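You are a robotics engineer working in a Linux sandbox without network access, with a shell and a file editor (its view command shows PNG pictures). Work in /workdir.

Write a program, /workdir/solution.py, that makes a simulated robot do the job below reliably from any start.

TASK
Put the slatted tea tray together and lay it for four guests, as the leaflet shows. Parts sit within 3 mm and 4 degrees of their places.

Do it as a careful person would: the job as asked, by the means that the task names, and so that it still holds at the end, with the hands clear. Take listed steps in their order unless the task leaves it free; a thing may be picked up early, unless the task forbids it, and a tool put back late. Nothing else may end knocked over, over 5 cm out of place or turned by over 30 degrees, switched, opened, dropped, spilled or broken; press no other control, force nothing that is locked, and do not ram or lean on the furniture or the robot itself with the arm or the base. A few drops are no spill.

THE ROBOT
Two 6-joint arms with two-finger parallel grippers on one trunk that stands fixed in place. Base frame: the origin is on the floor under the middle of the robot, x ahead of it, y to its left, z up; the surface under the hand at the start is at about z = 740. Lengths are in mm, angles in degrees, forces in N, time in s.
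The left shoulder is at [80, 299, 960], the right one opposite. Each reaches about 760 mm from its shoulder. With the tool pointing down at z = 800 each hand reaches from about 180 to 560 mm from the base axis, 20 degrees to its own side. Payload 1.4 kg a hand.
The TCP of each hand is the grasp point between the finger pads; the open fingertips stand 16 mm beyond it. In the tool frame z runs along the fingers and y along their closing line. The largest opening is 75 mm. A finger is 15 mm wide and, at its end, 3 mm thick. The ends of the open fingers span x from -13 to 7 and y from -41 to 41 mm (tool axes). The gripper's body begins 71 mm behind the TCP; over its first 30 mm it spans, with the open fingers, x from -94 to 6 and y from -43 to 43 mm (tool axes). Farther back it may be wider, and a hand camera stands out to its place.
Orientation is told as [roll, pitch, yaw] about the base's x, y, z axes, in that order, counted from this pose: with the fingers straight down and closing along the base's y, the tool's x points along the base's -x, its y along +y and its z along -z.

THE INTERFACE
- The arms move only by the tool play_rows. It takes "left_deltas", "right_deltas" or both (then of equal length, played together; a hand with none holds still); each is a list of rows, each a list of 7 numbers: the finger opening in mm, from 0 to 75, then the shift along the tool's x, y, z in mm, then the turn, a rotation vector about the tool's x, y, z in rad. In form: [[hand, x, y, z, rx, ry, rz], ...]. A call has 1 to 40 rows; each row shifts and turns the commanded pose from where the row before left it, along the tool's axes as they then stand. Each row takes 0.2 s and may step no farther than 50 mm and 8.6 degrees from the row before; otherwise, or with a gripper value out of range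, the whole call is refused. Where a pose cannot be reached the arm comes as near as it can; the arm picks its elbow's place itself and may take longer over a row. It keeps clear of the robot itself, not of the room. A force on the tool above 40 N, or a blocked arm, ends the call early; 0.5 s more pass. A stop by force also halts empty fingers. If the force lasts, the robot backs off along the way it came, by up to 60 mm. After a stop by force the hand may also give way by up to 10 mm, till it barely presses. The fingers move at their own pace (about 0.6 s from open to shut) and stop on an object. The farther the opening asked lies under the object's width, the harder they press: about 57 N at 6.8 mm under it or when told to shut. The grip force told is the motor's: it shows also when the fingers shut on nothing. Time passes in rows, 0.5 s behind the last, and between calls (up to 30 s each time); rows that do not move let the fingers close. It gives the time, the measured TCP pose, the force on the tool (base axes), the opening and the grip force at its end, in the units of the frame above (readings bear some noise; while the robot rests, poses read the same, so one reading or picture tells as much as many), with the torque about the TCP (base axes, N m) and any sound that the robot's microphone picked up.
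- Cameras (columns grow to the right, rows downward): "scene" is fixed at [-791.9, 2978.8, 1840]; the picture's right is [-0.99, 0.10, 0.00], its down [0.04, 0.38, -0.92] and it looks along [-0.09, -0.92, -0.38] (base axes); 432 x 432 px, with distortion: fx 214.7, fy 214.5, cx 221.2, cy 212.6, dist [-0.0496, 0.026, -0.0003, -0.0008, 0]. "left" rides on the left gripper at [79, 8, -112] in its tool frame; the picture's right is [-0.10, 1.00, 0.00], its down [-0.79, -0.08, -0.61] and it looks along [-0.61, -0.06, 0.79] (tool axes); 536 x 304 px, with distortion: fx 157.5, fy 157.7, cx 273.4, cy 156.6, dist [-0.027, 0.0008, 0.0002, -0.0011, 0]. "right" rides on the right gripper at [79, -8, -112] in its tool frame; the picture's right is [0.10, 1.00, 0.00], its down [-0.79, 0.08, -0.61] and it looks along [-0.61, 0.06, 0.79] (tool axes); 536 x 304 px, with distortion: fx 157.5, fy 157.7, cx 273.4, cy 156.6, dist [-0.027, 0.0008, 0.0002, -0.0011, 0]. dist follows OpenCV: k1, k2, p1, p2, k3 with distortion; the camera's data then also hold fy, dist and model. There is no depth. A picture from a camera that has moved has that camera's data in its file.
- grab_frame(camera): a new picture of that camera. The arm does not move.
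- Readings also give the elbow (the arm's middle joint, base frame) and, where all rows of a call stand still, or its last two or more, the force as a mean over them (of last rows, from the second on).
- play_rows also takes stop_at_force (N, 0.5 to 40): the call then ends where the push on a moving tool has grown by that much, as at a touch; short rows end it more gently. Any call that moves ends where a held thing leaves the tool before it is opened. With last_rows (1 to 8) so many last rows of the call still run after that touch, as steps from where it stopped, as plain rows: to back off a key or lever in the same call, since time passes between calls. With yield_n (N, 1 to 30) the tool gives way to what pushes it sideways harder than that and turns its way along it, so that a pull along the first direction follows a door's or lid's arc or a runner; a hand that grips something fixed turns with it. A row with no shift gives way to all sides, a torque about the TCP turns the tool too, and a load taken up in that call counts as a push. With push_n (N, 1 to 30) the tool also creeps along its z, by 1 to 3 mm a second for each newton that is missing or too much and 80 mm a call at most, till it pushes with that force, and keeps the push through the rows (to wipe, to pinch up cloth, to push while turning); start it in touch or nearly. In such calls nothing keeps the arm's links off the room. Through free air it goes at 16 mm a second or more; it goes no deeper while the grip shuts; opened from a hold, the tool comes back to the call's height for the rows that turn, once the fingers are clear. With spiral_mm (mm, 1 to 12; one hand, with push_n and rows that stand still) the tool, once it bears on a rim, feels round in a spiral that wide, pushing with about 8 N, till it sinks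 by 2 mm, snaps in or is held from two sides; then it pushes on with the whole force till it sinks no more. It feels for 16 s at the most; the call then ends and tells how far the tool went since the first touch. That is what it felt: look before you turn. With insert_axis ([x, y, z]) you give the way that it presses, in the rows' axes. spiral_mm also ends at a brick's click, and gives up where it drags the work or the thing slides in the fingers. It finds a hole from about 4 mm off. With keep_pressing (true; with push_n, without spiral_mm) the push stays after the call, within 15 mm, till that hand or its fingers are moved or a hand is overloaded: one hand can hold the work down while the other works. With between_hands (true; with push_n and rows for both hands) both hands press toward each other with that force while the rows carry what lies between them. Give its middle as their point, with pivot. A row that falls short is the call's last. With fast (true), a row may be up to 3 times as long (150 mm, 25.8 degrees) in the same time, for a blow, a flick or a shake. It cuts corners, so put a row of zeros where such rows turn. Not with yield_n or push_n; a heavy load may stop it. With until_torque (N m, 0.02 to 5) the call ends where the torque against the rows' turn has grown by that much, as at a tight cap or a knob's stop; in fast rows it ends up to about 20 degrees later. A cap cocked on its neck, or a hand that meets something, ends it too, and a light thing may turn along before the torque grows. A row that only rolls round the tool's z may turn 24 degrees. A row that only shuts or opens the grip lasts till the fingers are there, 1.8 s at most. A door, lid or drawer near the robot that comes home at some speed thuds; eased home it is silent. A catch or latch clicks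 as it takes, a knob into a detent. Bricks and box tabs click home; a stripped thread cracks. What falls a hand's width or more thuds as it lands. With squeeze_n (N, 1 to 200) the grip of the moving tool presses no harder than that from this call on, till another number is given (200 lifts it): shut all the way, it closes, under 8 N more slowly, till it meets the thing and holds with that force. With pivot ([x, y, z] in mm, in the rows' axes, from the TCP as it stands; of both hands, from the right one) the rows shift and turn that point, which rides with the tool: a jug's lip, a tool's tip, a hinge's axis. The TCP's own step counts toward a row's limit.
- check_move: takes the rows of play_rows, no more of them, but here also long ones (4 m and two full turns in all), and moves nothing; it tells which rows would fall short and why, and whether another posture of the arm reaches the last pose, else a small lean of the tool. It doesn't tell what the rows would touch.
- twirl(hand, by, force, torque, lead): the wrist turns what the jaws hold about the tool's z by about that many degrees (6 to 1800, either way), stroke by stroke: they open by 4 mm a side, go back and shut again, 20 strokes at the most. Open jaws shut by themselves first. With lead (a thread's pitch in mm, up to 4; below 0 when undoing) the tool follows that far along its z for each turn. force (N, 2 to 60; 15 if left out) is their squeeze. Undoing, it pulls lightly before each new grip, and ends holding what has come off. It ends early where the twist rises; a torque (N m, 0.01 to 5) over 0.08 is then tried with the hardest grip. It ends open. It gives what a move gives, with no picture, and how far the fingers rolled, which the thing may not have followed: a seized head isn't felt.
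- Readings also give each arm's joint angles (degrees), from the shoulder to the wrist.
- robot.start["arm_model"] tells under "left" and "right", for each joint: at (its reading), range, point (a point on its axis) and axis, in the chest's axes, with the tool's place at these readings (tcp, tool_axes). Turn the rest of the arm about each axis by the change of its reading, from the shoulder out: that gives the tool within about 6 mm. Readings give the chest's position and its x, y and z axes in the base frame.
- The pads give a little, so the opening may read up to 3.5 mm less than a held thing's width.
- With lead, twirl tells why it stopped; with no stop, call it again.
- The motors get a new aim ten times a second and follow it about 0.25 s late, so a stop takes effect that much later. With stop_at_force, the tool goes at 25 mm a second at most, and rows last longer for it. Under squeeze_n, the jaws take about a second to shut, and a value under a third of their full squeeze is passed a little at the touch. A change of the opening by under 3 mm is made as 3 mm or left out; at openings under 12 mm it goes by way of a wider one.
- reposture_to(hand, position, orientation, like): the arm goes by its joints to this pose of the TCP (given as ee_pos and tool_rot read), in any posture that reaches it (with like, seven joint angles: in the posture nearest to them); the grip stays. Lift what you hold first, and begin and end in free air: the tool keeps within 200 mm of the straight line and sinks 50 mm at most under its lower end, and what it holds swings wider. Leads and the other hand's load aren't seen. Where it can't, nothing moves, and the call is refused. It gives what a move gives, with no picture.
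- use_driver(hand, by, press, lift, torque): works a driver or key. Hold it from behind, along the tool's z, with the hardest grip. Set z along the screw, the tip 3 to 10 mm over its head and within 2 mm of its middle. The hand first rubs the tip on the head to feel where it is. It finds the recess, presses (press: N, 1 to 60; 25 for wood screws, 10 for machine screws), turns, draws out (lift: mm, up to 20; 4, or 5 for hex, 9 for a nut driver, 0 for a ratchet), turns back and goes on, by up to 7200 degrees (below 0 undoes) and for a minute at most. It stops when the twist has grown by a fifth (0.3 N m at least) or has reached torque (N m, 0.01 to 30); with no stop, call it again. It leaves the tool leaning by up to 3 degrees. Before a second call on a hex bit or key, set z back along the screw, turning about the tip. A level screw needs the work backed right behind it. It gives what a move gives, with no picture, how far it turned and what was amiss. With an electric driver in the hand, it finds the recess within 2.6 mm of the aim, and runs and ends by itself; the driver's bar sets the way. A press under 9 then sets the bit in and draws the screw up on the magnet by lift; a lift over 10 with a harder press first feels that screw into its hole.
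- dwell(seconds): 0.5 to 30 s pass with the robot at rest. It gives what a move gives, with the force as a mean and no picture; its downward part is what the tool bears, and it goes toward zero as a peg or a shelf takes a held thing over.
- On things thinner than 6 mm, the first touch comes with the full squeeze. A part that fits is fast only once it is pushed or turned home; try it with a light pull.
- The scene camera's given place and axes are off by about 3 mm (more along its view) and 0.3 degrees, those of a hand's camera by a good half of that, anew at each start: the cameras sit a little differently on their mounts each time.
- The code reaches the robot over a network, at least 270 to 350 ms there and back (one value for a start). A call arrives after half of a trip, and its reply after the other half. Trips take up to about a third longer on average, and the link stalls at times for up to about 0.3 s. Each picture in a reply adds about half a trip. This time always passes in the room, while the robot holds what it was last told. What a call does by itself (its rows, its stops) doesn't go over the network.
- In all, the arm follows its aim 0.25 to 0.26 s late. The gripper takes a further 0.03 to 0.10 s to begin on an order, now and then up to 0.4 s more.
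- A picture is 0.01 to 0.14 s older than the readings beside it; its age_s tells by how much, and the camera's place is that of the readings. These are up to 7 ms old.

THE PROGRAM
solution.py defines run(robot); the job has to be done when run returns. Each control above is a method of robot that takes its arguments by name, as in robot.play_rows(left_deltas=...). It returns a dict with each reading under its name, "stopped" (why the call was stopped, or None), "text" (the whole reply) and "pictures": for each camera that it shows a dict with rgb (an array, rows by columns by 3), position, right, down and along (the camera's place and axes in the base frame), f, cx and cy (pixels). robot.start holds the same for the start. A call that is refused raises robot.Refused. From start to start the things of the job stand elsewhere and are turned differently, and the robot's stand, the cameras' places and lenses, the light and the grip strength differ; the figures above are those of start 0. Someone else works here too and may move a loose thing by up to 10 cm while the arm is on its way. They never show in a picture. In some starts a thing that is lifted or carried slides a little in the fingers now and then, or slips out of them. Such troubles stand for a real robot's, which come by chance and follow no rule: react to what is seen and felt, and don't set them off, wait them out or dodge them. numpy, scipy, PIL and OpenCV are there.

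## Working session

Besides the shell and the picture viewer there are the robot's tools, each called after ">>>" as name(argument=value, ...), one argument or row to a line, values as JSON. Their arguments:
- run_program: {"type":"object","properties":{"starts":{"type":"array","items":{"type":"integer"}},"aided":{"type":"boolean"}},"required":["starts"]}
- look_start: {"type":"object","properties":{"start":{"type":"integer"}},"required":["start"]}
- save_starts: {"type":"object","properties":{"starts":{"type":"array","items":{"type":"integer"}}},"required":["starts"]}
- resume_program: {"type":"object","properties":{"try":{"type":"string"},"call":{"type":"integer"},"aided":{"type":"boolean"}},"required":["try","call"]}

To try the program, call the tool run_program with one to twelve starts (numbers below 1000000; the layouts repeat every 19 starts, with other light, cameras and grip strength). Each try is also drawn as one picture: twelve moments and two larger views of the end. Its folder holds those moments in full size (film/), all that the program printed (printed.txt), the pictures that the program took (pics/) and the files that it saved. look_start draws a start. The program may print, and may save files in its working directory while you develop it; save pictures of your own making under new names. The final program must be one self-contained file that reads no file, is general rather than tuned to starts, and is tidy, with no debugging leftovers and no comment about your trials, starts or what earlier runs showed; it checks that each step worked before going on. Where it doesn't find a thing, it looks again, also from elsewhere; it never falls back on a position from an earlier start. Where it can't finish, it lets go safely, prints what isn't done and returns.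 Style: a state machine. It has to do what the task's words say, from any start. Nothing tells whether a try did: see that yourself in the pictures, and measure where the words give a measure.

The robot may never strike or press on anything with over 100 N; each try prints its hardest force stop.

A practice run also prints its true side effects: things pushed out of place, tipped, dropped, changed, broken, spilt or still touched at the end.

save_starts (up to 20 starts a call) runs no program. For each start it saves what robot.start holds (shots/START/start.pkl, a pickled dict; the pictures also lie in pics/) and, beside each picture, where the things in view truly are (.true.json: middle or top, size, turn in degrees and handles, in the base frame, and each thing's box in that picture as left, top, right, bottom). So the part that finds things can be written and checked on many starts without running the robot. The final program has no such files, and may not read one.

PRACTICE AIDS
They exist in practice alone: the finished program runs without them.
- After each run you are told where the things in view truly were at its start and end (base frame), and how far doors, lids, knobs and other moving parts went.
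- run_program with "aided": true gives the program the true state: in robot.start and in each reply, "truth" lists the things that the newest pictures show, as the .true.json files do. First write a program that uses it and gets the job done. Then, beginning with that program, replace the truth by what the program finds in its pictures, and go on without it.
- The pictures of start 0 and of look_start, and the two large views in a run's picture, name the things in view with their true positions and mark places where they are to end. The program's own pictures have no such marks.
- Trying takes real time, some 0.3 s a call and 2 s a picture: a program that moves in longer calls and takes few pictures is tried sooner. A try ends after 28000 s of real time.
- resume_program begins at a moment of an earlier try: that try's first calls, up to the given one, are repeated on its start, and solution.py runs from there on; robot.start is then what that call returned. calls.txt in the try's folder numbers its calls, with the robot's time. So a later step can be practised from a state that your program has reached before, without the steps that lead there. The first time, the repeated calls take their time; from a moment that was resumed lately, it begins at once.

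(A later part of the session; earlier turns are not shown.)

```bash
cd /workdir; ls; wc -l src/* dev/*; cat src/a_geometry.py src/b_shapes.py
```

```text
build.py
dev
list_truth.py
mont.py
pics
runs
shots
show.py
showlog.py
solution.py
src
start0
v
    99 src/a_geometry.py
   291 src/b_shapes.py
   214 src/c_vision.py
   201 src/d_arm.py
   311 src/e_world.py
   260 src/f_planner.py
   336 src/g_job.py
    64 src/z_dev.py
    70 dev/ba.py
    35 dev/base.py
    33 dev/col.py
    15 dev/crops.py
    34 dev/ex1.py
    68 dev/ex2.py
    44 dev/ex3.py
    26 dev/ex4.py
    46 dev/exlib.py
    44 dev/flex.py
    16 dev/fr.py
    21 dev/gfit.py
    28 dev/kfit.py
    25 dev/kin.py
    49 dev/leaf.py
    14 dev/leaf2.py
    13 dev/lib.py
    14 dev/mapv.py
    17 dev/mount.py
    97 dev/old_solution.py
    20 dev/ortho.py
    28 dev/pin.py
    33 dev/plan.py
    14 dev/poses.py
    25 dev/replay.py
     8 dev/res.py
    27 dev/runlib.py
    13 dev/selfv.py
    51 dev/sh.py
     2 dev/stack.py
     8 dev/sub.py
     9 dev/t1.py
    26 dev/tomo.py
     9 dev/top.py
   102 dev/vis0.py
  2860 total
"""Put the slatted tea tray together and lay it for four guests.

The hand cameras keep a model of the table up to date by fitting the parts' outlines to each picture; the same fit
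calibrates the arms. A planner picks arm and grasp for each part, and a state machine works through the leaflet.
Lengths are in mm, angles in degrees, poses are 4 x 4 matrices in the base frame.
"""
from itertools import product
from typing import NamedTuple

import cv2
import numpy as np
from scipy.spatial.transform import Rotation

TABLE = 740.0
UP = np.array([0.0, 0.0, 1.0])


# ---------------------------------------------------------------------------------------------------------- geometry

def turn(axis, degrees):
    """Rotation matrices about a coordinate axis."""
    angle = np.radians(degrees)
    j, k = (axis + 1) % 3, (axis + 2) % 3
    R = np.zeros(np.shape(angle) + (3, 3))
    R[..., axis, axis] = 1
    R[..., j, j] = R[..., k, k] = np.cos(angle)
    R[..., k, j] = np.sin(angle)
    R[..., j, k] = -np.sin(angle)
    return R


def pose(position=(0, 0, 0), R=np.eye(3)):
    position = np.asarray(position, float)
    T = np.zeros(np.broadcast_shapes(position.shape[:-1], R.shape[:-2]) + (4, 4))
    T[..., :3, :3], T[..., :3, 3], T[..., 3, 3] = R, position, 1
    return T


def flat(x, y, z, yaw=0.0):
    return pose(np.stack(np.broadcast_arrays(x, y, z), -1), turn(2, yaw))


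def inverse(T):
    R = np.swapaxes(T[..., :3, :3], -1, -2)
    return pose(-(R @ T[..., :3, 3:])[..., 0], R)


def apply(T, points):
    return points @ np.swapaxes(T[..., :3, :3], -1, -2) + T[..., None, :3, 3]


def raised(T, height):
    return flat(0, 0, height) @ T


def nudge(x):
    """The pose made by a shift and a rotation vector."""
    return pose(x[:3], Rotation.from_rotvec(np.array(x[3:], float), degrees=True).as_matrix())


def difference(A, B):
    """Shift and rotation vector that lead from pose A to pose B, in A's axes."""
    D = inverse(A) @ B
    return np.r_[D[:3, 3], Rotation.from_matrix(D[:3, :3]).as_rotvec(degrees=True)]


def heading(T):
    return np.degrees(np.arctan2(T[..., 1, 0] - T[..., 0, 1], T[..., 0, 0] + T[..., 1, 1]))


def lean(T):
    return np.degrees(np.arccos(np.clip(T[..., 2, 2], -1, 1)))


def upright(T):
    return flat(*T[:3, 3], heading(T))


def wrap(angle, period=360.0):
    return (angle + period / 2) % period - period / 2


def length(v):
    return np.sqrt((v * v).sum(-1))


def unit(v):
    return v / (length(v)[..., None] + 1e-12)


def resample(corners, step):
    """Points at even distances along a polyline, and its direction there."""
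    corners = np.array(corners, float)
    run = np.r_[0, np.cumsum(length(np.diff(corners, axis=0)))]
    n = max(1, round(run[-1] / step))
    at = (np.arange(n) + 0.5) * run[-1] / n
    before, here, after = (np.stack([np.interp(at + d, run, c) for c in corners.T], -1) for d in (-step, 0, step))
    return here, unit(after - before)


# ------------------------------------------------------------------------------------------------------------ shapes
# An edge is a row of: point, tangent, outward direction, and colour weights under which inside is brighter than outside.

POINT, TANGENT, OUTWARD, CONTRAST = slice(0, 3), slice(3, 6), slice(6, 9), slice(9, 12)
YELLOW, SHADED_YELLOW, DARK_RED, STEEL = (0.4, 0.7, -0.7), (-0.3, 1.3, -1.15), (-0.3, -0.9, 0.7), (-0.6, 0.0, 0.9)
CLAY, GREEN, BRIGHT, DARK = (1.1, -1.5, 0.1), (-1.0, 0.7, 0.3), (0.25, 0.25, 0.25), (-0.3, -0.3, -0.3)
COLOUR = {YELLOW: "yellow", DARK_RED: "red", STEEL: "grey", CLAY: "red", GREEN: "green", DARK: "grey"}


def edges(points, tangents, outward, contrast):
    return np.hstack(np.broadcast_arrays(points, tangents, np.array(outward, float), np.array(contrast, float)))


def line(a, b, outward, contrast, step=5.0):
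    return edges(*resample([a, b], step), outward, contrast)


def rectangle(x, y, z, contrast, corner=2.0, step=5.0):
    return np.vstack([line((corner - x, s * y, z), (x - corner, s * y, z), (0, s, 0), contrast, step) for s in (-1, 1)]
                     + [line((s * x, corner - y, z), (s * x, y - corner, z), (s, 0, 0), contrast, step) for s in (-1, 1)])


def facing(E, eye):
    return ((eye - E[:, POINT]) * E[:, OUTWARD]).sum(1) > 0


def loop(radius, z, n=40):
    """Points and tangents round the z axis; the radius is a number or a function of the angle."""
    def at(angle):
        r = radius(wrap(angle)) if callable(radius) else radius
        return np.c_[r * np.cos(np.radians(angle)), r * np.sin(np.radians(angle)), np.full(n, z)]
    angle = np.arange(n) * 360.0 / n
    return at(angle), unit(at(angle + 1) - at(angle - 1))


def tube(curve, thickness, eye, side, contrast):
    """One side of the outline of a round bar that follows a curve; on a loop, side 1 is the outer one."""
    points, tangents = curve
    outward = side * unit(np.cross(tangents, eye - points))
    return edges(points + outward * np.reshape(thickness, (-1, 1)), tangents, outward, contrast)


def box_distance(P, middle, half):
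    d = np.abs(P - middle) - half
    return length(np.maximum(d, 0)) + np.minimum(d.max(-1), 0)


class Lathe:
    """A solid of revolution, given as (radius, height) from the bottom up."""

    def __init__(self, *profile):
        self.r, self.z = np.array(profile, float).T
        self.samples, along = resample(profile, 1.0)
        self.normals = np.c_[along[:, 1], -along[:, 0]]

    def distance(self, P):
        slope = np.interp(P[..., 2], self.samples[:, 1], np.maximum(self.normals[:, 0], 0.6))
        side = (length(P[..., :2]) - np.interp(P[..., 2], self.z, self.r)) * slope
        ends = np.maximum(P[..., 2] - self.z[-1], self.z[0] - P[..., 2])
        return np.hypot(np.maximum(side, 0), np.maximum(ends, 0)) + np.minimum(np.maximum(side, ends), 0)

    def outline(self, eye, contrast, step=3.5):
        (r, z), (nr, nz) = self.samples.T, self.normals.T
        cosine = (nr * r + nz * (z - eye[2])) / (nr * length(eye[:2]) + 1e-9)
        seen = (np.abs(cosine) < 0.985) & (z > 3)
        rows = [np.zeros((0, 12))]
        for side in (-1, 1) if seen.sum() > 2 else ():
            angle = np.arctan2(eye[1], eye[0]) + side * np.arccos(cosine[seen])
            ring = np.c_[np.cos(angle), np.sin(angle)]
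            points, normals = np.c_[ring * r[seen, None], z[seen]], np.c_[ring * nr[seen, None], nz[seen]]
            run = np.r_[0, np.cumsum(length(np.diff(points, axis=0)))]
            keep = np.unique(run // step, return_index=True)[1]
            rows.append(edges(points, unit(np.cross(normals, eye - points)), normals, contrast)[keep])
        return np.vstack(rows)


class Shape:
    """A kind of part, standing on z = 0. Its period is the turn after which it looks the same (0: any turn), its waist
    the height of the middle of what one sees of it, and its skin a grid of points on its upper side."""
    count, period, scale_doubt = 1, 0, 0.007

    def __init__(self):
        x, y = (np.linspace(-h, h, int(h / 0.75) + 1) for h in self.half)
        skin = np.stack(np.meshgrid(x, y, self.height + 1.0), -1).reshape(-1, 3)
        falling = np.arange(len(skin))
        while len(falling):
            gap = self.distance(skin[falling])
            falling = falling[(gap > 0.3) & (skin[falling, 2] > 0)]
            skin[falling, 2] -= np.maximum(0.25, 0.8 * self.distance(skin[falling]))
        self.skin = skin[skin[:, 2] > 0]

    def against_itself(self, E, eye):
        """Which edges the eye sees in front of the part's own body."""
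        beyond = E[:, None, POINT] + unit(E[:, POINT] - eye)[:, None] * np.arange(5.0, 60, 5)[:, None]
        return self.distance(beyond + E[:, None, OUTWARD]).min(1, initial=1.0) < 0

    def rim(self, curve, thickness, eye):
        E = tube(curve, thickness, eye, 1, self.contrast)
        own = self.against_itself(E, eye)
        E[own, POINT] -= 0.35 * E[own, OUTWARD]
        E[own, CONTRAST] = BRIGHT
        return E

    def flanks(self, E, eye):
        return E[~self.against_itself(E, eye)]


class Frame(Shape):
    name, half, height, waist, period, contrast = "frame", (136, 88), 48, 24, 180, DARK_RED
    inner, ledge, ledge_top, floor = (120.3, 80.4), 70.0, 36.0, 7.8

    def distance(self, P):
        block = box_distance(P, (0, 0, self.height / 2), (*self.half, self.height / 2))
        well = box_distance(P, (0, 0, self.floor + 500), (self.inner[0], self.ledge, 500))
        pockets = box_distance(P, (0, 0, self.ledge_top + 500), (*self.inner, 500))
        return np.maximum(block, -np.minimum(well, pockets))

    def outline(self, eye):
        top, foot = (rectangle(*self.half, z, self.contrast, 4, 7) for z in (self.height - 0.4, 0.4))
        inner = rectangle(*self.inner, self.height - 0.4, BRIGHT, 4, 7)
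        inner[:, OUTWARD] *= -1
        walls = unit(eye - inner[:, POINT])
        return np.vstack([top[~facing(top, eye)], foot[facing(foot, eye)], inner[(walls * inner[:, OUTWARD]).sum(1) > 0.15]])


class Pan(Shape):
    name, half, height, waist, period, contrast = "drip pan", (117, 67), 25, 20, 180, STEEL
    wall, fin = 22.5, (29.0, 3.0)

    def distance(self, P):
        walls = box_distance(P[..., :2], 0, self.half) + 0.3 * (self.wall - P[..., 2])
        shell = np.maximum(np.maximum(walls, np.abs(P[..., 2] - self.wall / 2) - self.wall / 2), np.minimum(-walls, P[..., 2]) - 2)
        return np.minimum(shell, box_distance(P, (0, 0, self.height / 2), (*self.fin, self.height / 2)))

    def outline(self, eye):
        return rectangle(*self.half, self.wall, self.contrast, 14, 6)


class Slat(Shape):
    name, half, height, waist, period, contrast, count = "slat", (15, 79), 12, 11, 180, YELLOW, 6

    def distance(self, P):
        return box_distance(P, (0, 0, self.height / 2), (*self.half, self.height / 2))

    def outline(self, eye):
        E = rectangle(14.8, 78.7, self.height, self.contrast, 2, 5.5)
        E[~facing(E, eye) & (length(E[:, POINT] - eye) > 0.9 * length(eye)) & (length(eye) < 220), CONTRAST] = SHADED_YELLOW
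        return E


class Teapot(Shape):
    name, half, height, waist, period, contrast = "teapot", (59, 29), 57, 27, 360, CLAY
    body = Lathe((17, 0), (24, 6), (27.5, 13), (28.5, 20), (27, 30), (23, 43), (19.5, 53), (19.5, 57))
    spout = resample([(27, 0, 20), (36, 0, 25), (43, 0, 34), (48, 0, 45), (55, 0, 54)], 3.5)
    handle = resample([(-23, 0, 42), (-34, 0, 46), (-45, 0, 44), (-52, 0, 35), (-50, 0, 24), (-41, 0, 16), (-28, 0, 13)], 3.5)
    bars = ((spout, np.linspace(6, 3, len(spout[0]))), (handle, np.full(len(handle[0]), 3.2)))
    mouth = loop(18.2, 55.7, 28)

    def distance(self, P):
        d = self.body.distance(P)
        for (points, _), thickness in self.bars:
            d = np.minimum(d, (length(P[..., None, :] - points[::2]) - thickness[::2]).min(-1))
        return d

    def outline(self, eye):
        bars = [tube(curve, thickness, eye, side, CLAY) for curve, thickness in self.bars for side in (-1, 1)]
        return np.vstack([self.flanks(np.vstack([self.body.outline(eye, CLAY)] + bars), eye),
                          self.flanks(tube(self.mouth, 1.3, eye, 1, CLAY), eye), tube(self.mouth, 1.3, eye, -1, (0.7, 0, 0))])


class Pitcher(Shape):
    name, half, height, waist, period, contrast = "pitcher", (32, 28), 66, 36, 360, GREEN
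    body = Lathe((19, 0), (23.2, 6), (27, 14), (28.1, 22), (27.1, 34), (25, 48), (24.5, 57), (25, 66))
    mouth = loop(lambda angle: 24.2 + 6.3 * np.exp(-(angle / 17) ** 2), 65.6, 56)

    def distance(self, P):
        return np.minimum(self.body.distance(P), length(P - (27, 0, 62)) - 4)

    def outline(self, eye):
        inner = tube(self.mouth, 1.5, eye, -1, BRIGHT)
        return np.vstack([self.flanks(self.body.outline(eye, GREEN), eye), self.rim(self.mouth, 1.2, eye),
                          inner[inner[:, POINT][:, :2] @ unit(eye[:2]) > -5]])


class Sieve(Shape):
    name, half, height, waist, contrast = "sieve", (29, 29), 26, 25, STEEL
    body = Lathe((16, 0), (19, 13), (27.5, 14), (29, 26))
    mouth = loop(28.3, 25.3, 44)

    def distance(self, P):
        return self.body.distance(P)

    def outline(self, eye):
        return tube(self.mouth, 0.7, eye, 1, STEEL)


class Lid(Shape):
    name, half, height, waist, contrast = "lid", (21, 21), 29, 11, CLAY
    body = Lathe((15.5, 0), (15.5, 8), (21, 8.2), (21, 10.5), (5, 17), (4.5, 18), (6, 21), (6, 26), (4, 29))
    brim = loop(19.8, 9.4, 36)

    def distance(self, P):
        return self.body.distance(P)

    def outline(self, eye):
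        return tube(self.brim, 1.2, eye, 1, CLAY)


class Cup(Shape):
    name, half, height, waist, contrast, count = "cup", (24, 24), 32, 23, STEEL, 4
    body = Lathe((12.5, 0), (13, 3), (16.8, 6), (20.3, 12), (21.2, 20), (22.7, 27), (24, 32))
    mouth = loop(22.9, 31.5, 36)

    def distance(self, P):
        return self.body.distance(P)

    def outline(self, eye):
        return np.vstack([self.flanks(self.body.outline(eye, STEEL), eye), self.rim(self.mouth, 1.2, eye)])


SHAPES = FRAME, PAN, SLAT, TEAPOT, PITCHER, SIEVE, LID, CUP = (
    Frame(), Pan(), Slat(), Teapot(), Pitcher(), Sieve(), Lid(), Cup())


class Gripper:
    """A gripper in its tool frame; the right one mirrors the left. A section is (z, least x, most x, least y, most y)."""
    contrast = DARK

    def __init__(self, sign):
        self.sign = sign

    def solids(self, opening):
        """Both fingers, the rack, the body, the wrist and the camera, each as the corners of a run of sections."""
        h = opening / 2
        finger = np.array([(16, -5, 6.5, h, h + 3), (-10, -23, 6.5, h, h + 7.7), (-51, -53, 6.5, h, h + 25),
                           (-70, -94, 6.5, h, h + 25)])
        solids = [finger, finger * (1, 1, 1, -1, -1), [(-62, -12, 5, h - 35, h), (-75, -12, 5, h - 35, h)],
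                  [(-71, -94, 4, -37, 43), (-92, -94, 4, -37, 43), (-135, -76, -12, -32, 32)],
                  [(-135, -80, -8, -36, 36), (-215, -105, 5, -50, 50)],
                  [(-100, 64, 86, -8, 24), (-118, 64, 96, -8, 24), (-145, -10, 80, -16, 24)]]
        return [np.array([[(x0, y0, z), (x1, y0, z), (x1, y1, z), (x0, y1, z)] for z, x0, x1, y0, y1 in solid])
                * (1, self.sign, 1) for solid in solids]

    def cloud(self, opening):
        """Points all over the surface, denser towards the fingertips."""
        points = []
        for solid in self.solids(opening):
            for a, b in zip(solid, solid[1:]):
                step = 5 if a[0, 2] > 0 else 12 if a[0, 2] > -50 else 22
                for share in np.linspace(0, 1, int(abs(a[0, 2] - b[0, 2]) / step) + 2):
                    ring = a + (b - a) * share
                    points += [np.linspace(p, q, int(length(p - q) / step) + 1, endpoint=False)
                               for p, q in zip(ring, np.roll(ring, -1, 0))]
        return np.unique(np.vstack(points).round(1), axis=0)

    def outline(self, eye):
        """What the hand's own camera sees of the wide open gripper."""
        E = np.vstack([line(a, b, outward, DARK, 3.0) for a, b, outward in GRIPPER_EDGES])
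        E[:, 1:9:3] *= self.sign
        return E

    def distance(self, P):
        return np.full(P.shape[:-1], np.inf)


GRIPPER_EDGES = (
    ((6.2, -40.8, 14.8), (6.2, -44.7, -7.2), (0, -1, 0)), ((6.2, -46.0, -12.2), (6.2, -62.1, -50.7), (0, -1, 0)),
    ((6.2, 40.9, 14.8), (6.2, 44.8, -7.2), (0, 1, 0)), ((6.2, 46.1, -12.2), (6.2, 60.2, -46.2), (0, 1, 0)),
    ((6.2, -39.4, 16.3), (6.2, -37.8, 16.3), (0, 0, 1)), ((6.2, 39.8, 16.3), (6.2, 38.2, 16.3), (0, 0, 1)),
    ((-6.8, -36.5, 10.3), (-42.8, -37.1, -39.2), (0, 1, 0)), ((-8.8, 36.9, 6.8), (-32.8, 37.5, -29.2), (0, -1, 0)),
    ((2.2, -63.6, -60.7), (-28.8, -63.4, -60.7), (0, -1, 0)), ((2.2, 62.2, -69.2), (-22.8, 62.1, -69.2), (0, 1, 0)),
    ((6.2, 61.4, -51.2), (6.2, 61.4, -66.2), (0, 1, 0)), ((5.2, 2.3, -65.2), (5.2, 2.6, -71.2), (0, -1, 0)),
    ((5.2, 6.2, -62.2), (5.2, 24.2, -62.1), (0, 0, 1)), ((3.2, -17.8, -71.9), (3.2, 0.2, -71.9), (0, 0, 1)))


def hidden(shape, points, eye, margin):
    """Which points the shape hides from the eye, or nearly so; all are in the shape's own axes."""
    way = eye - points
    way[np.abs(way) < 1e-6] = 1e-6
    low, high = np.r_[-np.array(shape.half), 0] - 2, np.r_[shape.half, shape.height] + 2
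    a, b = (low - points) / way, (high - points) / way
    first = np.maximum(np.minimum(a, b).max(1), 3 / length(way))
    last = np.minimum(np.maximum(a, b).min(1), 1)
    hit = np.flatnonzero(first < last)
    share = first[hit, None] + (last - first)[hit, None] * np.linspace(0, 1, 16) ** 1.5
    allowed = np.minimum(margin, 0.15 * share * length(way)[hit, None] - 1.2)
    result = np.zeros(len(points), bool)
    result[hit] = (shape.distance(points[hit, None] + way[hit, None] * share[..., None]) < allowed).any(1)
    return result
```

```bash
cd /workdir; cat src/c_vision.py
```

```text
# ------------------------------------------------------------------------------------------------------------ vision

WOOD = np.array([128.0, 112.0, 92.0], np.float32)


def chroma(rgb):
    """Redness (against green) and coolness (blue against red) of each pixel."""
    r, g, b = np.moveaxis(np.log(rgb), -1, 0)
    return r - g + 0.85 * (b - g), b - r


class Picture:
    """A hand camera's picture, with its colours balanced on the table's wood and the gripper masked out."""

    def __init__(self, shot, wood):
        self.focal, self.middle = np.array([shot["f"], shot["fy"]]), np.array([shot["cx"], shot["cy"]])
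        self.distortion = np.array(shot["dist"], float)
        rgb = shot["rgb"].astype(np.float32)
        self.size = np.array(rgb.shape[1::-1])
        soft = cv2.GaussianBlur(rgb, (0, 0), 1.0) + 2
        redness, coolness = chroma(soft)
        brown = (np.abs(redness + 0.025) < 0.07) & (np.abs(coolness + 0.4) < 0.27)
        self.wood = np.median(soft[brown], 0) if brown.sum() > 1500 else wood
        self.rgb = cv2.GaussianBlur(rgb, (0, 0), 0.6) * (WOOD / self.wood)
        redness, coolness = chroma(soft / self.wood)
        self.light = soft[..., 1] / self.wood[1]
        self.colours = {"red": (redness > 0.09) & (coolness < 0.45),
                        "yellow": (redness < -0.07) & (coolness < 0.2) & (self.light > 0.9),
                        "green": (redness < -0.15) & (coolness > 0.22),
                        "grey": (np.abs(redness) < 0.09) & (coolness > 0.25),
                        "wood": (np.abs(redness) < 0.06) & (np.abs(coolness) < 0.2) & (self.light > 0.45)}
        self.blind, self.opening, self.mount = np.zeros(rgb.shape[:2], np.uint8), 0.0, np.eye(4)

    def project(self, Q):
        xy = Q[..., :2] / np.maximum(Q[..., 2:], 1.0)
        k1, k2, p1, p2, k3 = self.distortion
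        x, y = xy[..., 0], xy[..., 1]
        r2 = np.minimum(x * x + y * y, 8)
        bend = np.stack([2 * p1 * x * y + p2 * (r2 + 2 * x * x), p1 * (r2 + 2 * y * y) + 2 * p2 * x * y], -1)
        return (xy * (1 + r2 * (k1 + r2 * (k2 + r2 * k3)))[..., None] + bend) * self.focal + self.middle

    def rays(self, pixels):
        rays = np.c_[(pixels - self.middle) / self.focal, np.ones(len(pixels))] * 100
        for _ in range(6):
            rays[:, :2] += (pixels - self.project(rays)) / self.focal * 100
        return unit(rays)

    def paint(self, image, Q, value):
        """Fill the convex hull of points, given in the camera's axes."""
        Q = Q[Q[:, 2] > 10]
        if len(Q) > 2:
            corners = np.clip(self.project(Q), -3000, 3000).round().astype(np.int32)
            cv2.fillConvexPoly(image, cv2.convexHull(corners), value)

    def mask(self, gripper, opening, mount):
        self.opening, self.mount = opening, mount
        for solid in gripper.solids(opening)[:4]:
            for a, b in zip(solid, solid[1:]):
                self.paint(self.blind, apply(inverse(mount), np.vstack([a, b])), 1)
        self.blind = cv2.dilate(self.blind, np.ones((7, 7), np.uint8))

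    def lookup(self, image, pixels):
        at = np.clip(pixels.round(), 0, self.size - 1).astype(int)
        return image[at[..., 1], at[..., 0]]

    def shows(self, Q):
        pixels = self.project(Q)
        inside = (Q[:, 2] > 20) & (pixels > 3).all(1) & (pixels < self.size - 4).all(1)
        x, y, z = apply(self.mount, Q).T
        in_front = (x > 8) & (z < 10) | (np.abs(y) < self.opening / 2 - 1) & (self.opening > 25) & (z > -55) & (z < 5)
        return inside & (in_front | (self.lookup(self.blind, pixels) == 0))

    def steps(self, pixels, normals, contrast, reach):
        """The three likeliest colour steps along each normal: their offsets and their heights."""
        offsets = np.arange(-reach - 1, reach + 1.01, 0.5)
        across = pixels[:, None] + offsets[:, None] * normals[:, None]
        along = normals[:, None, ::-1] * (1, -1)
        colours = sum(cv2.remap(self.rgb, (across + k * along).astype(np.float32), None, cv2.INTER_CUBIC,
                                borderMode=cv2.BORDER_REPLICATE) for k in (-1, 0, 1)) / 3
        profile = (colours * contrast[:, None]).sum(2)
        fall = profile[:, :-2] - profile[:, 2:]
        before, here, after = fall[:, :-2], fall[:, 1:-1], fall[:, 2:]
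        height = np.where((here >= before) & (here > after) & (here > 2.5), here, 0)
        place = offsets[2:-2] + 0.25 * (before - after) / np.minimum(before - 2 * here + after, -1e-6)
        best = np.argsort(-np.sqrt(height) / (1 + (offsets[2:-2] / reach) ** 2), axis=1)[:, :3]
        return np.take_along_axis(place * (height > 0), best, 1), np.take_along_axis(height, best, 1)


class Sighting:
    """A shape at a pose in the camera's axes, and how well the picture bears it out."""

    def __init__(self, shape, seen):
        self.shape, self.seen, self.fitted = shape, seen, seen
        self.eye = inverse(seen)[:3, 3]
        self.edges = shape.outline(self.eye)

    def trace(self, picture, others):
        """Keep the edges in view, and find how they move in the picture when the shape moves."""
        E = self.edges
        Q = apply(self.seen, E[:, POINT])
        keep = picture.shows(Q)
        if not isinstance(self.shape, Gripper):
            keep &= ~hidden(self.shape, E[:, POINT], self.eye, -0.7)
        for shape, back in others:
            if keep.any():
                keep[keep] = ~hidden(shape, apply(back, Q[keep]), back[:3, 3], 1.5)
            if self.shape is FRAME and shape is SLAT:
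                keep &= shape.distance(apply(back, Q)) > 3.5
        self.share = keep.mean()
        self.edges, Q = E[keep], Q[keep]
        E = self.edges
        self.pixels = picture.project(Q)
        slope = np.stack([picture.project(Q + 0.01 * axis) - self.pixels for axis in self.seen[:3, :3].T], -1) * 100
        along, outward = (slope @ E[:, TANGENT, None])[..., 0], (slope @ E[:, OUTWARD, None])[..., 0]
        self.normals = unit(along[:, ::-1] * (1, -1))
        self.normals *= np.where((self.normals * outward).sum(1) < 0, -1, 1)[:, None]
        self.flow = np.concatenate([slope, np.radians(np.cross(E[:, None, POINT], slope))], -1)
        self.jacobian = (self.normals[:, None] @ self.flow)[:, 0]
        self.weight = np.minimum(1, 1.3 * length(along))

    def judge(self, picture, offset, weight, found):
        """Sum the edges up into what they say about the pose, and into the share that agrees in the worst direction."""
        J = self.jacobian
        self.information, self.pull = J.T @ (J * weight[:, None]), J.T @ (weight * offset)
        self.amount = self.weight.sum()
        planar = J[:, [0, 1, 5]] * (1, 1, 60 / max(self.shape.half)) if hasattr(self.shape, "half") else J[:, :3]
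        whole, agreeing = (planar.T @ (planar * w[:, None]) + 0.3 * np.eye(3) for w in (self.weight, self.weight * found))
        self.support = np.linalg.eigvals(np.linalg.solve(whole, agreeing)).real.min()
        self.agreement = (self.weight * found).sum() / (self.amount + 1e-6)
        colour = picture.colours[COLOUR[self.shape.contrast]]
        border = (self.edges[:, CONTRAST] == self.shape.contrast).all(1)
        inside, outside = (picture.lookup(colour, (self.pixels + d * self.normals)[border]) for d in (-2.5, 3))
        self.inside, self.outside = (a.sum() / (len(a) + 1e-6) for a in (inside, outside))

    @property
    def good(self):
        return self.amount > 6 and self.support > 0.33 and self.agreement > 0.5


def rough_alignment(picture, sightings, covariance):
    """The likely motion that best lays the outlines round patches of their own colour."""
    root = np.linalg.cholesky(covariance + 1e-6 * np.eye(len(covariance)))
    rng, probes = np.random.default_rng(0), []
    stride = 1 + sum(len(s.pixels) for s in sightings) // 250
    for i, s in enumerate(sightings):
        image = cv2.blur(picture.colours[COLOUR[s.shape.contrast]].astype(np.float32), (5, 5))
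        probes.append((image, s.pixels[::stride], s.normals[::stride], s.flow[::stride] @ root[6 * i:6 * i + 6]))
    flow = np.vstack([p[3].reshape(-1, len(root)) for p in probes])
    axes = np.linalg.svd(flow, full_matrices=False)[2][:6].T
    best = np.zeros((1, axes.shape[1]))
    for count, spread in ((1500, 1.0), (600, 0.3), (400, 0.12)):
        tries = np.vstack([best, best[rng.integers(len(best), size=count)] + spread * rng.normal(size=(count, best.shape[1]))])
        score = -0.6 * (tries ** 2).sum(1)
        for image, pixels, normals, flow in probes:
            moved = pixels + np.moveaxis(flow @ axes @ tries.T, -1, 0)
            score += (picture.lookup(image, moved - 2.5 * normals) - picture.lookup(image, moved + 2.5 * normals)).sum(1)
        best = tries[np.argsort(-score)[:12]]
    return root @ axes @ best[0]


def align(picture, guesses, covariance, others=()):
    """Fit outlines to a picture. Guesses and others are (shape, pose in the camera's axes); others only hide things."""
    n = len(guesses)
    x = np.zeros(6 * n)

    def traced():
        sightings = [Sighting(shape, seen @ nudge(x[6 * i:6 * i + 6])) for i, (shape, seen) in enumerate(guesses)]
        backs = [(s.shape, inverse(s.seen)) for s in sightings] + [(shape, inverse(seen)) for shape, seen in others]
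        for i, s in enumerate(sightings):
            s.trace(picture, backs[:i] + backs[i + 1:])
        return sightings, np.concatenate([np.full(len(s.pixels), i) for i, s in enumerate(sightings)])

    sightings, owner = traced()
    if len(owner) < 6:
        for s in sightings:
            s.judge(picture, *np.zeros((3, len(s.pixels))))
        return sightings
    blocks = covariance.reshape(n, 6, n, 6)[np.arange(n), :, np.arange(n)]
    doubt = np.concatenate([np.sqrt(((s.jacobian @ b) * s.jacobian).sum(1)) for s, b in zip(sightings, blocks)])
    if np.median(doubt) > 3:
        x = rough_alignment(picture, sightings, covariance)
        sightings, owner = traced()
    for stage, width in enumerate((np.clip(np.percentile(doubt, 90), 1.5, 3.5), 1.2)):
        if stage:
            sightings, owner = traced()
        if not len(owner):
            break
        J, pixels, normals, density = (np.concatenate([getattr(s, a) for s in sightings])
                                       for a in ("jacobian", "pixels", "normals", "weight"))
        contrast = np.vstack([s.edges[:, CONTRAST] for s in sightings])
        places, heights = picture.steps(pixels, normals, contrast, round(2.5 * width))
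        trust = (heights / (heights + 5)) ** 2 * np.sqrt(heights / (heights.max(1, keepdims=True) + 1e-6))
        full = np.zeros((len(J), n, 6))
        full[np.arange(len(J)), owner] = J
        full, start = full.reshape(len(J), -1), x.copy()
        for blur in np.geomspace(width, 0.7, 9):
            miss = places - (full @ (x - start))[:, None]
            likely = trust / (1 + (miss / blur) ** 2 / 3) ** 3
            offset = (likely * places).sum(1) / (likely.sum(1) + 1e-9)
            weight = density * likely.sum(1) / (likely.sum(1) + 0.15) / blur ** 2
            information = full.T @ (full * weight[:, None])
            x = covariance @ np.linalg.solve(np.eye(6 * n) + information @ covariance,
                                             full.T @ (weight * offset) + information @ start)
    for i, s in enumerate(sightings):
        if not len(owner):
            s.judge(picture, *np.zeros((3, 0)))
            continue
        own = owner == i
        found = ((np.abs(miss[own]) < 0.8 + 0.4 * length(J[own, :3])[:, None]) & (heights[own] > 3)).any(1)
        s.judge(picture, offset[own], weight[own], found)
        s.fitted = s.seen @ nudge((x - start)[6 * i:6 * i + 6])
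    return sightings
```

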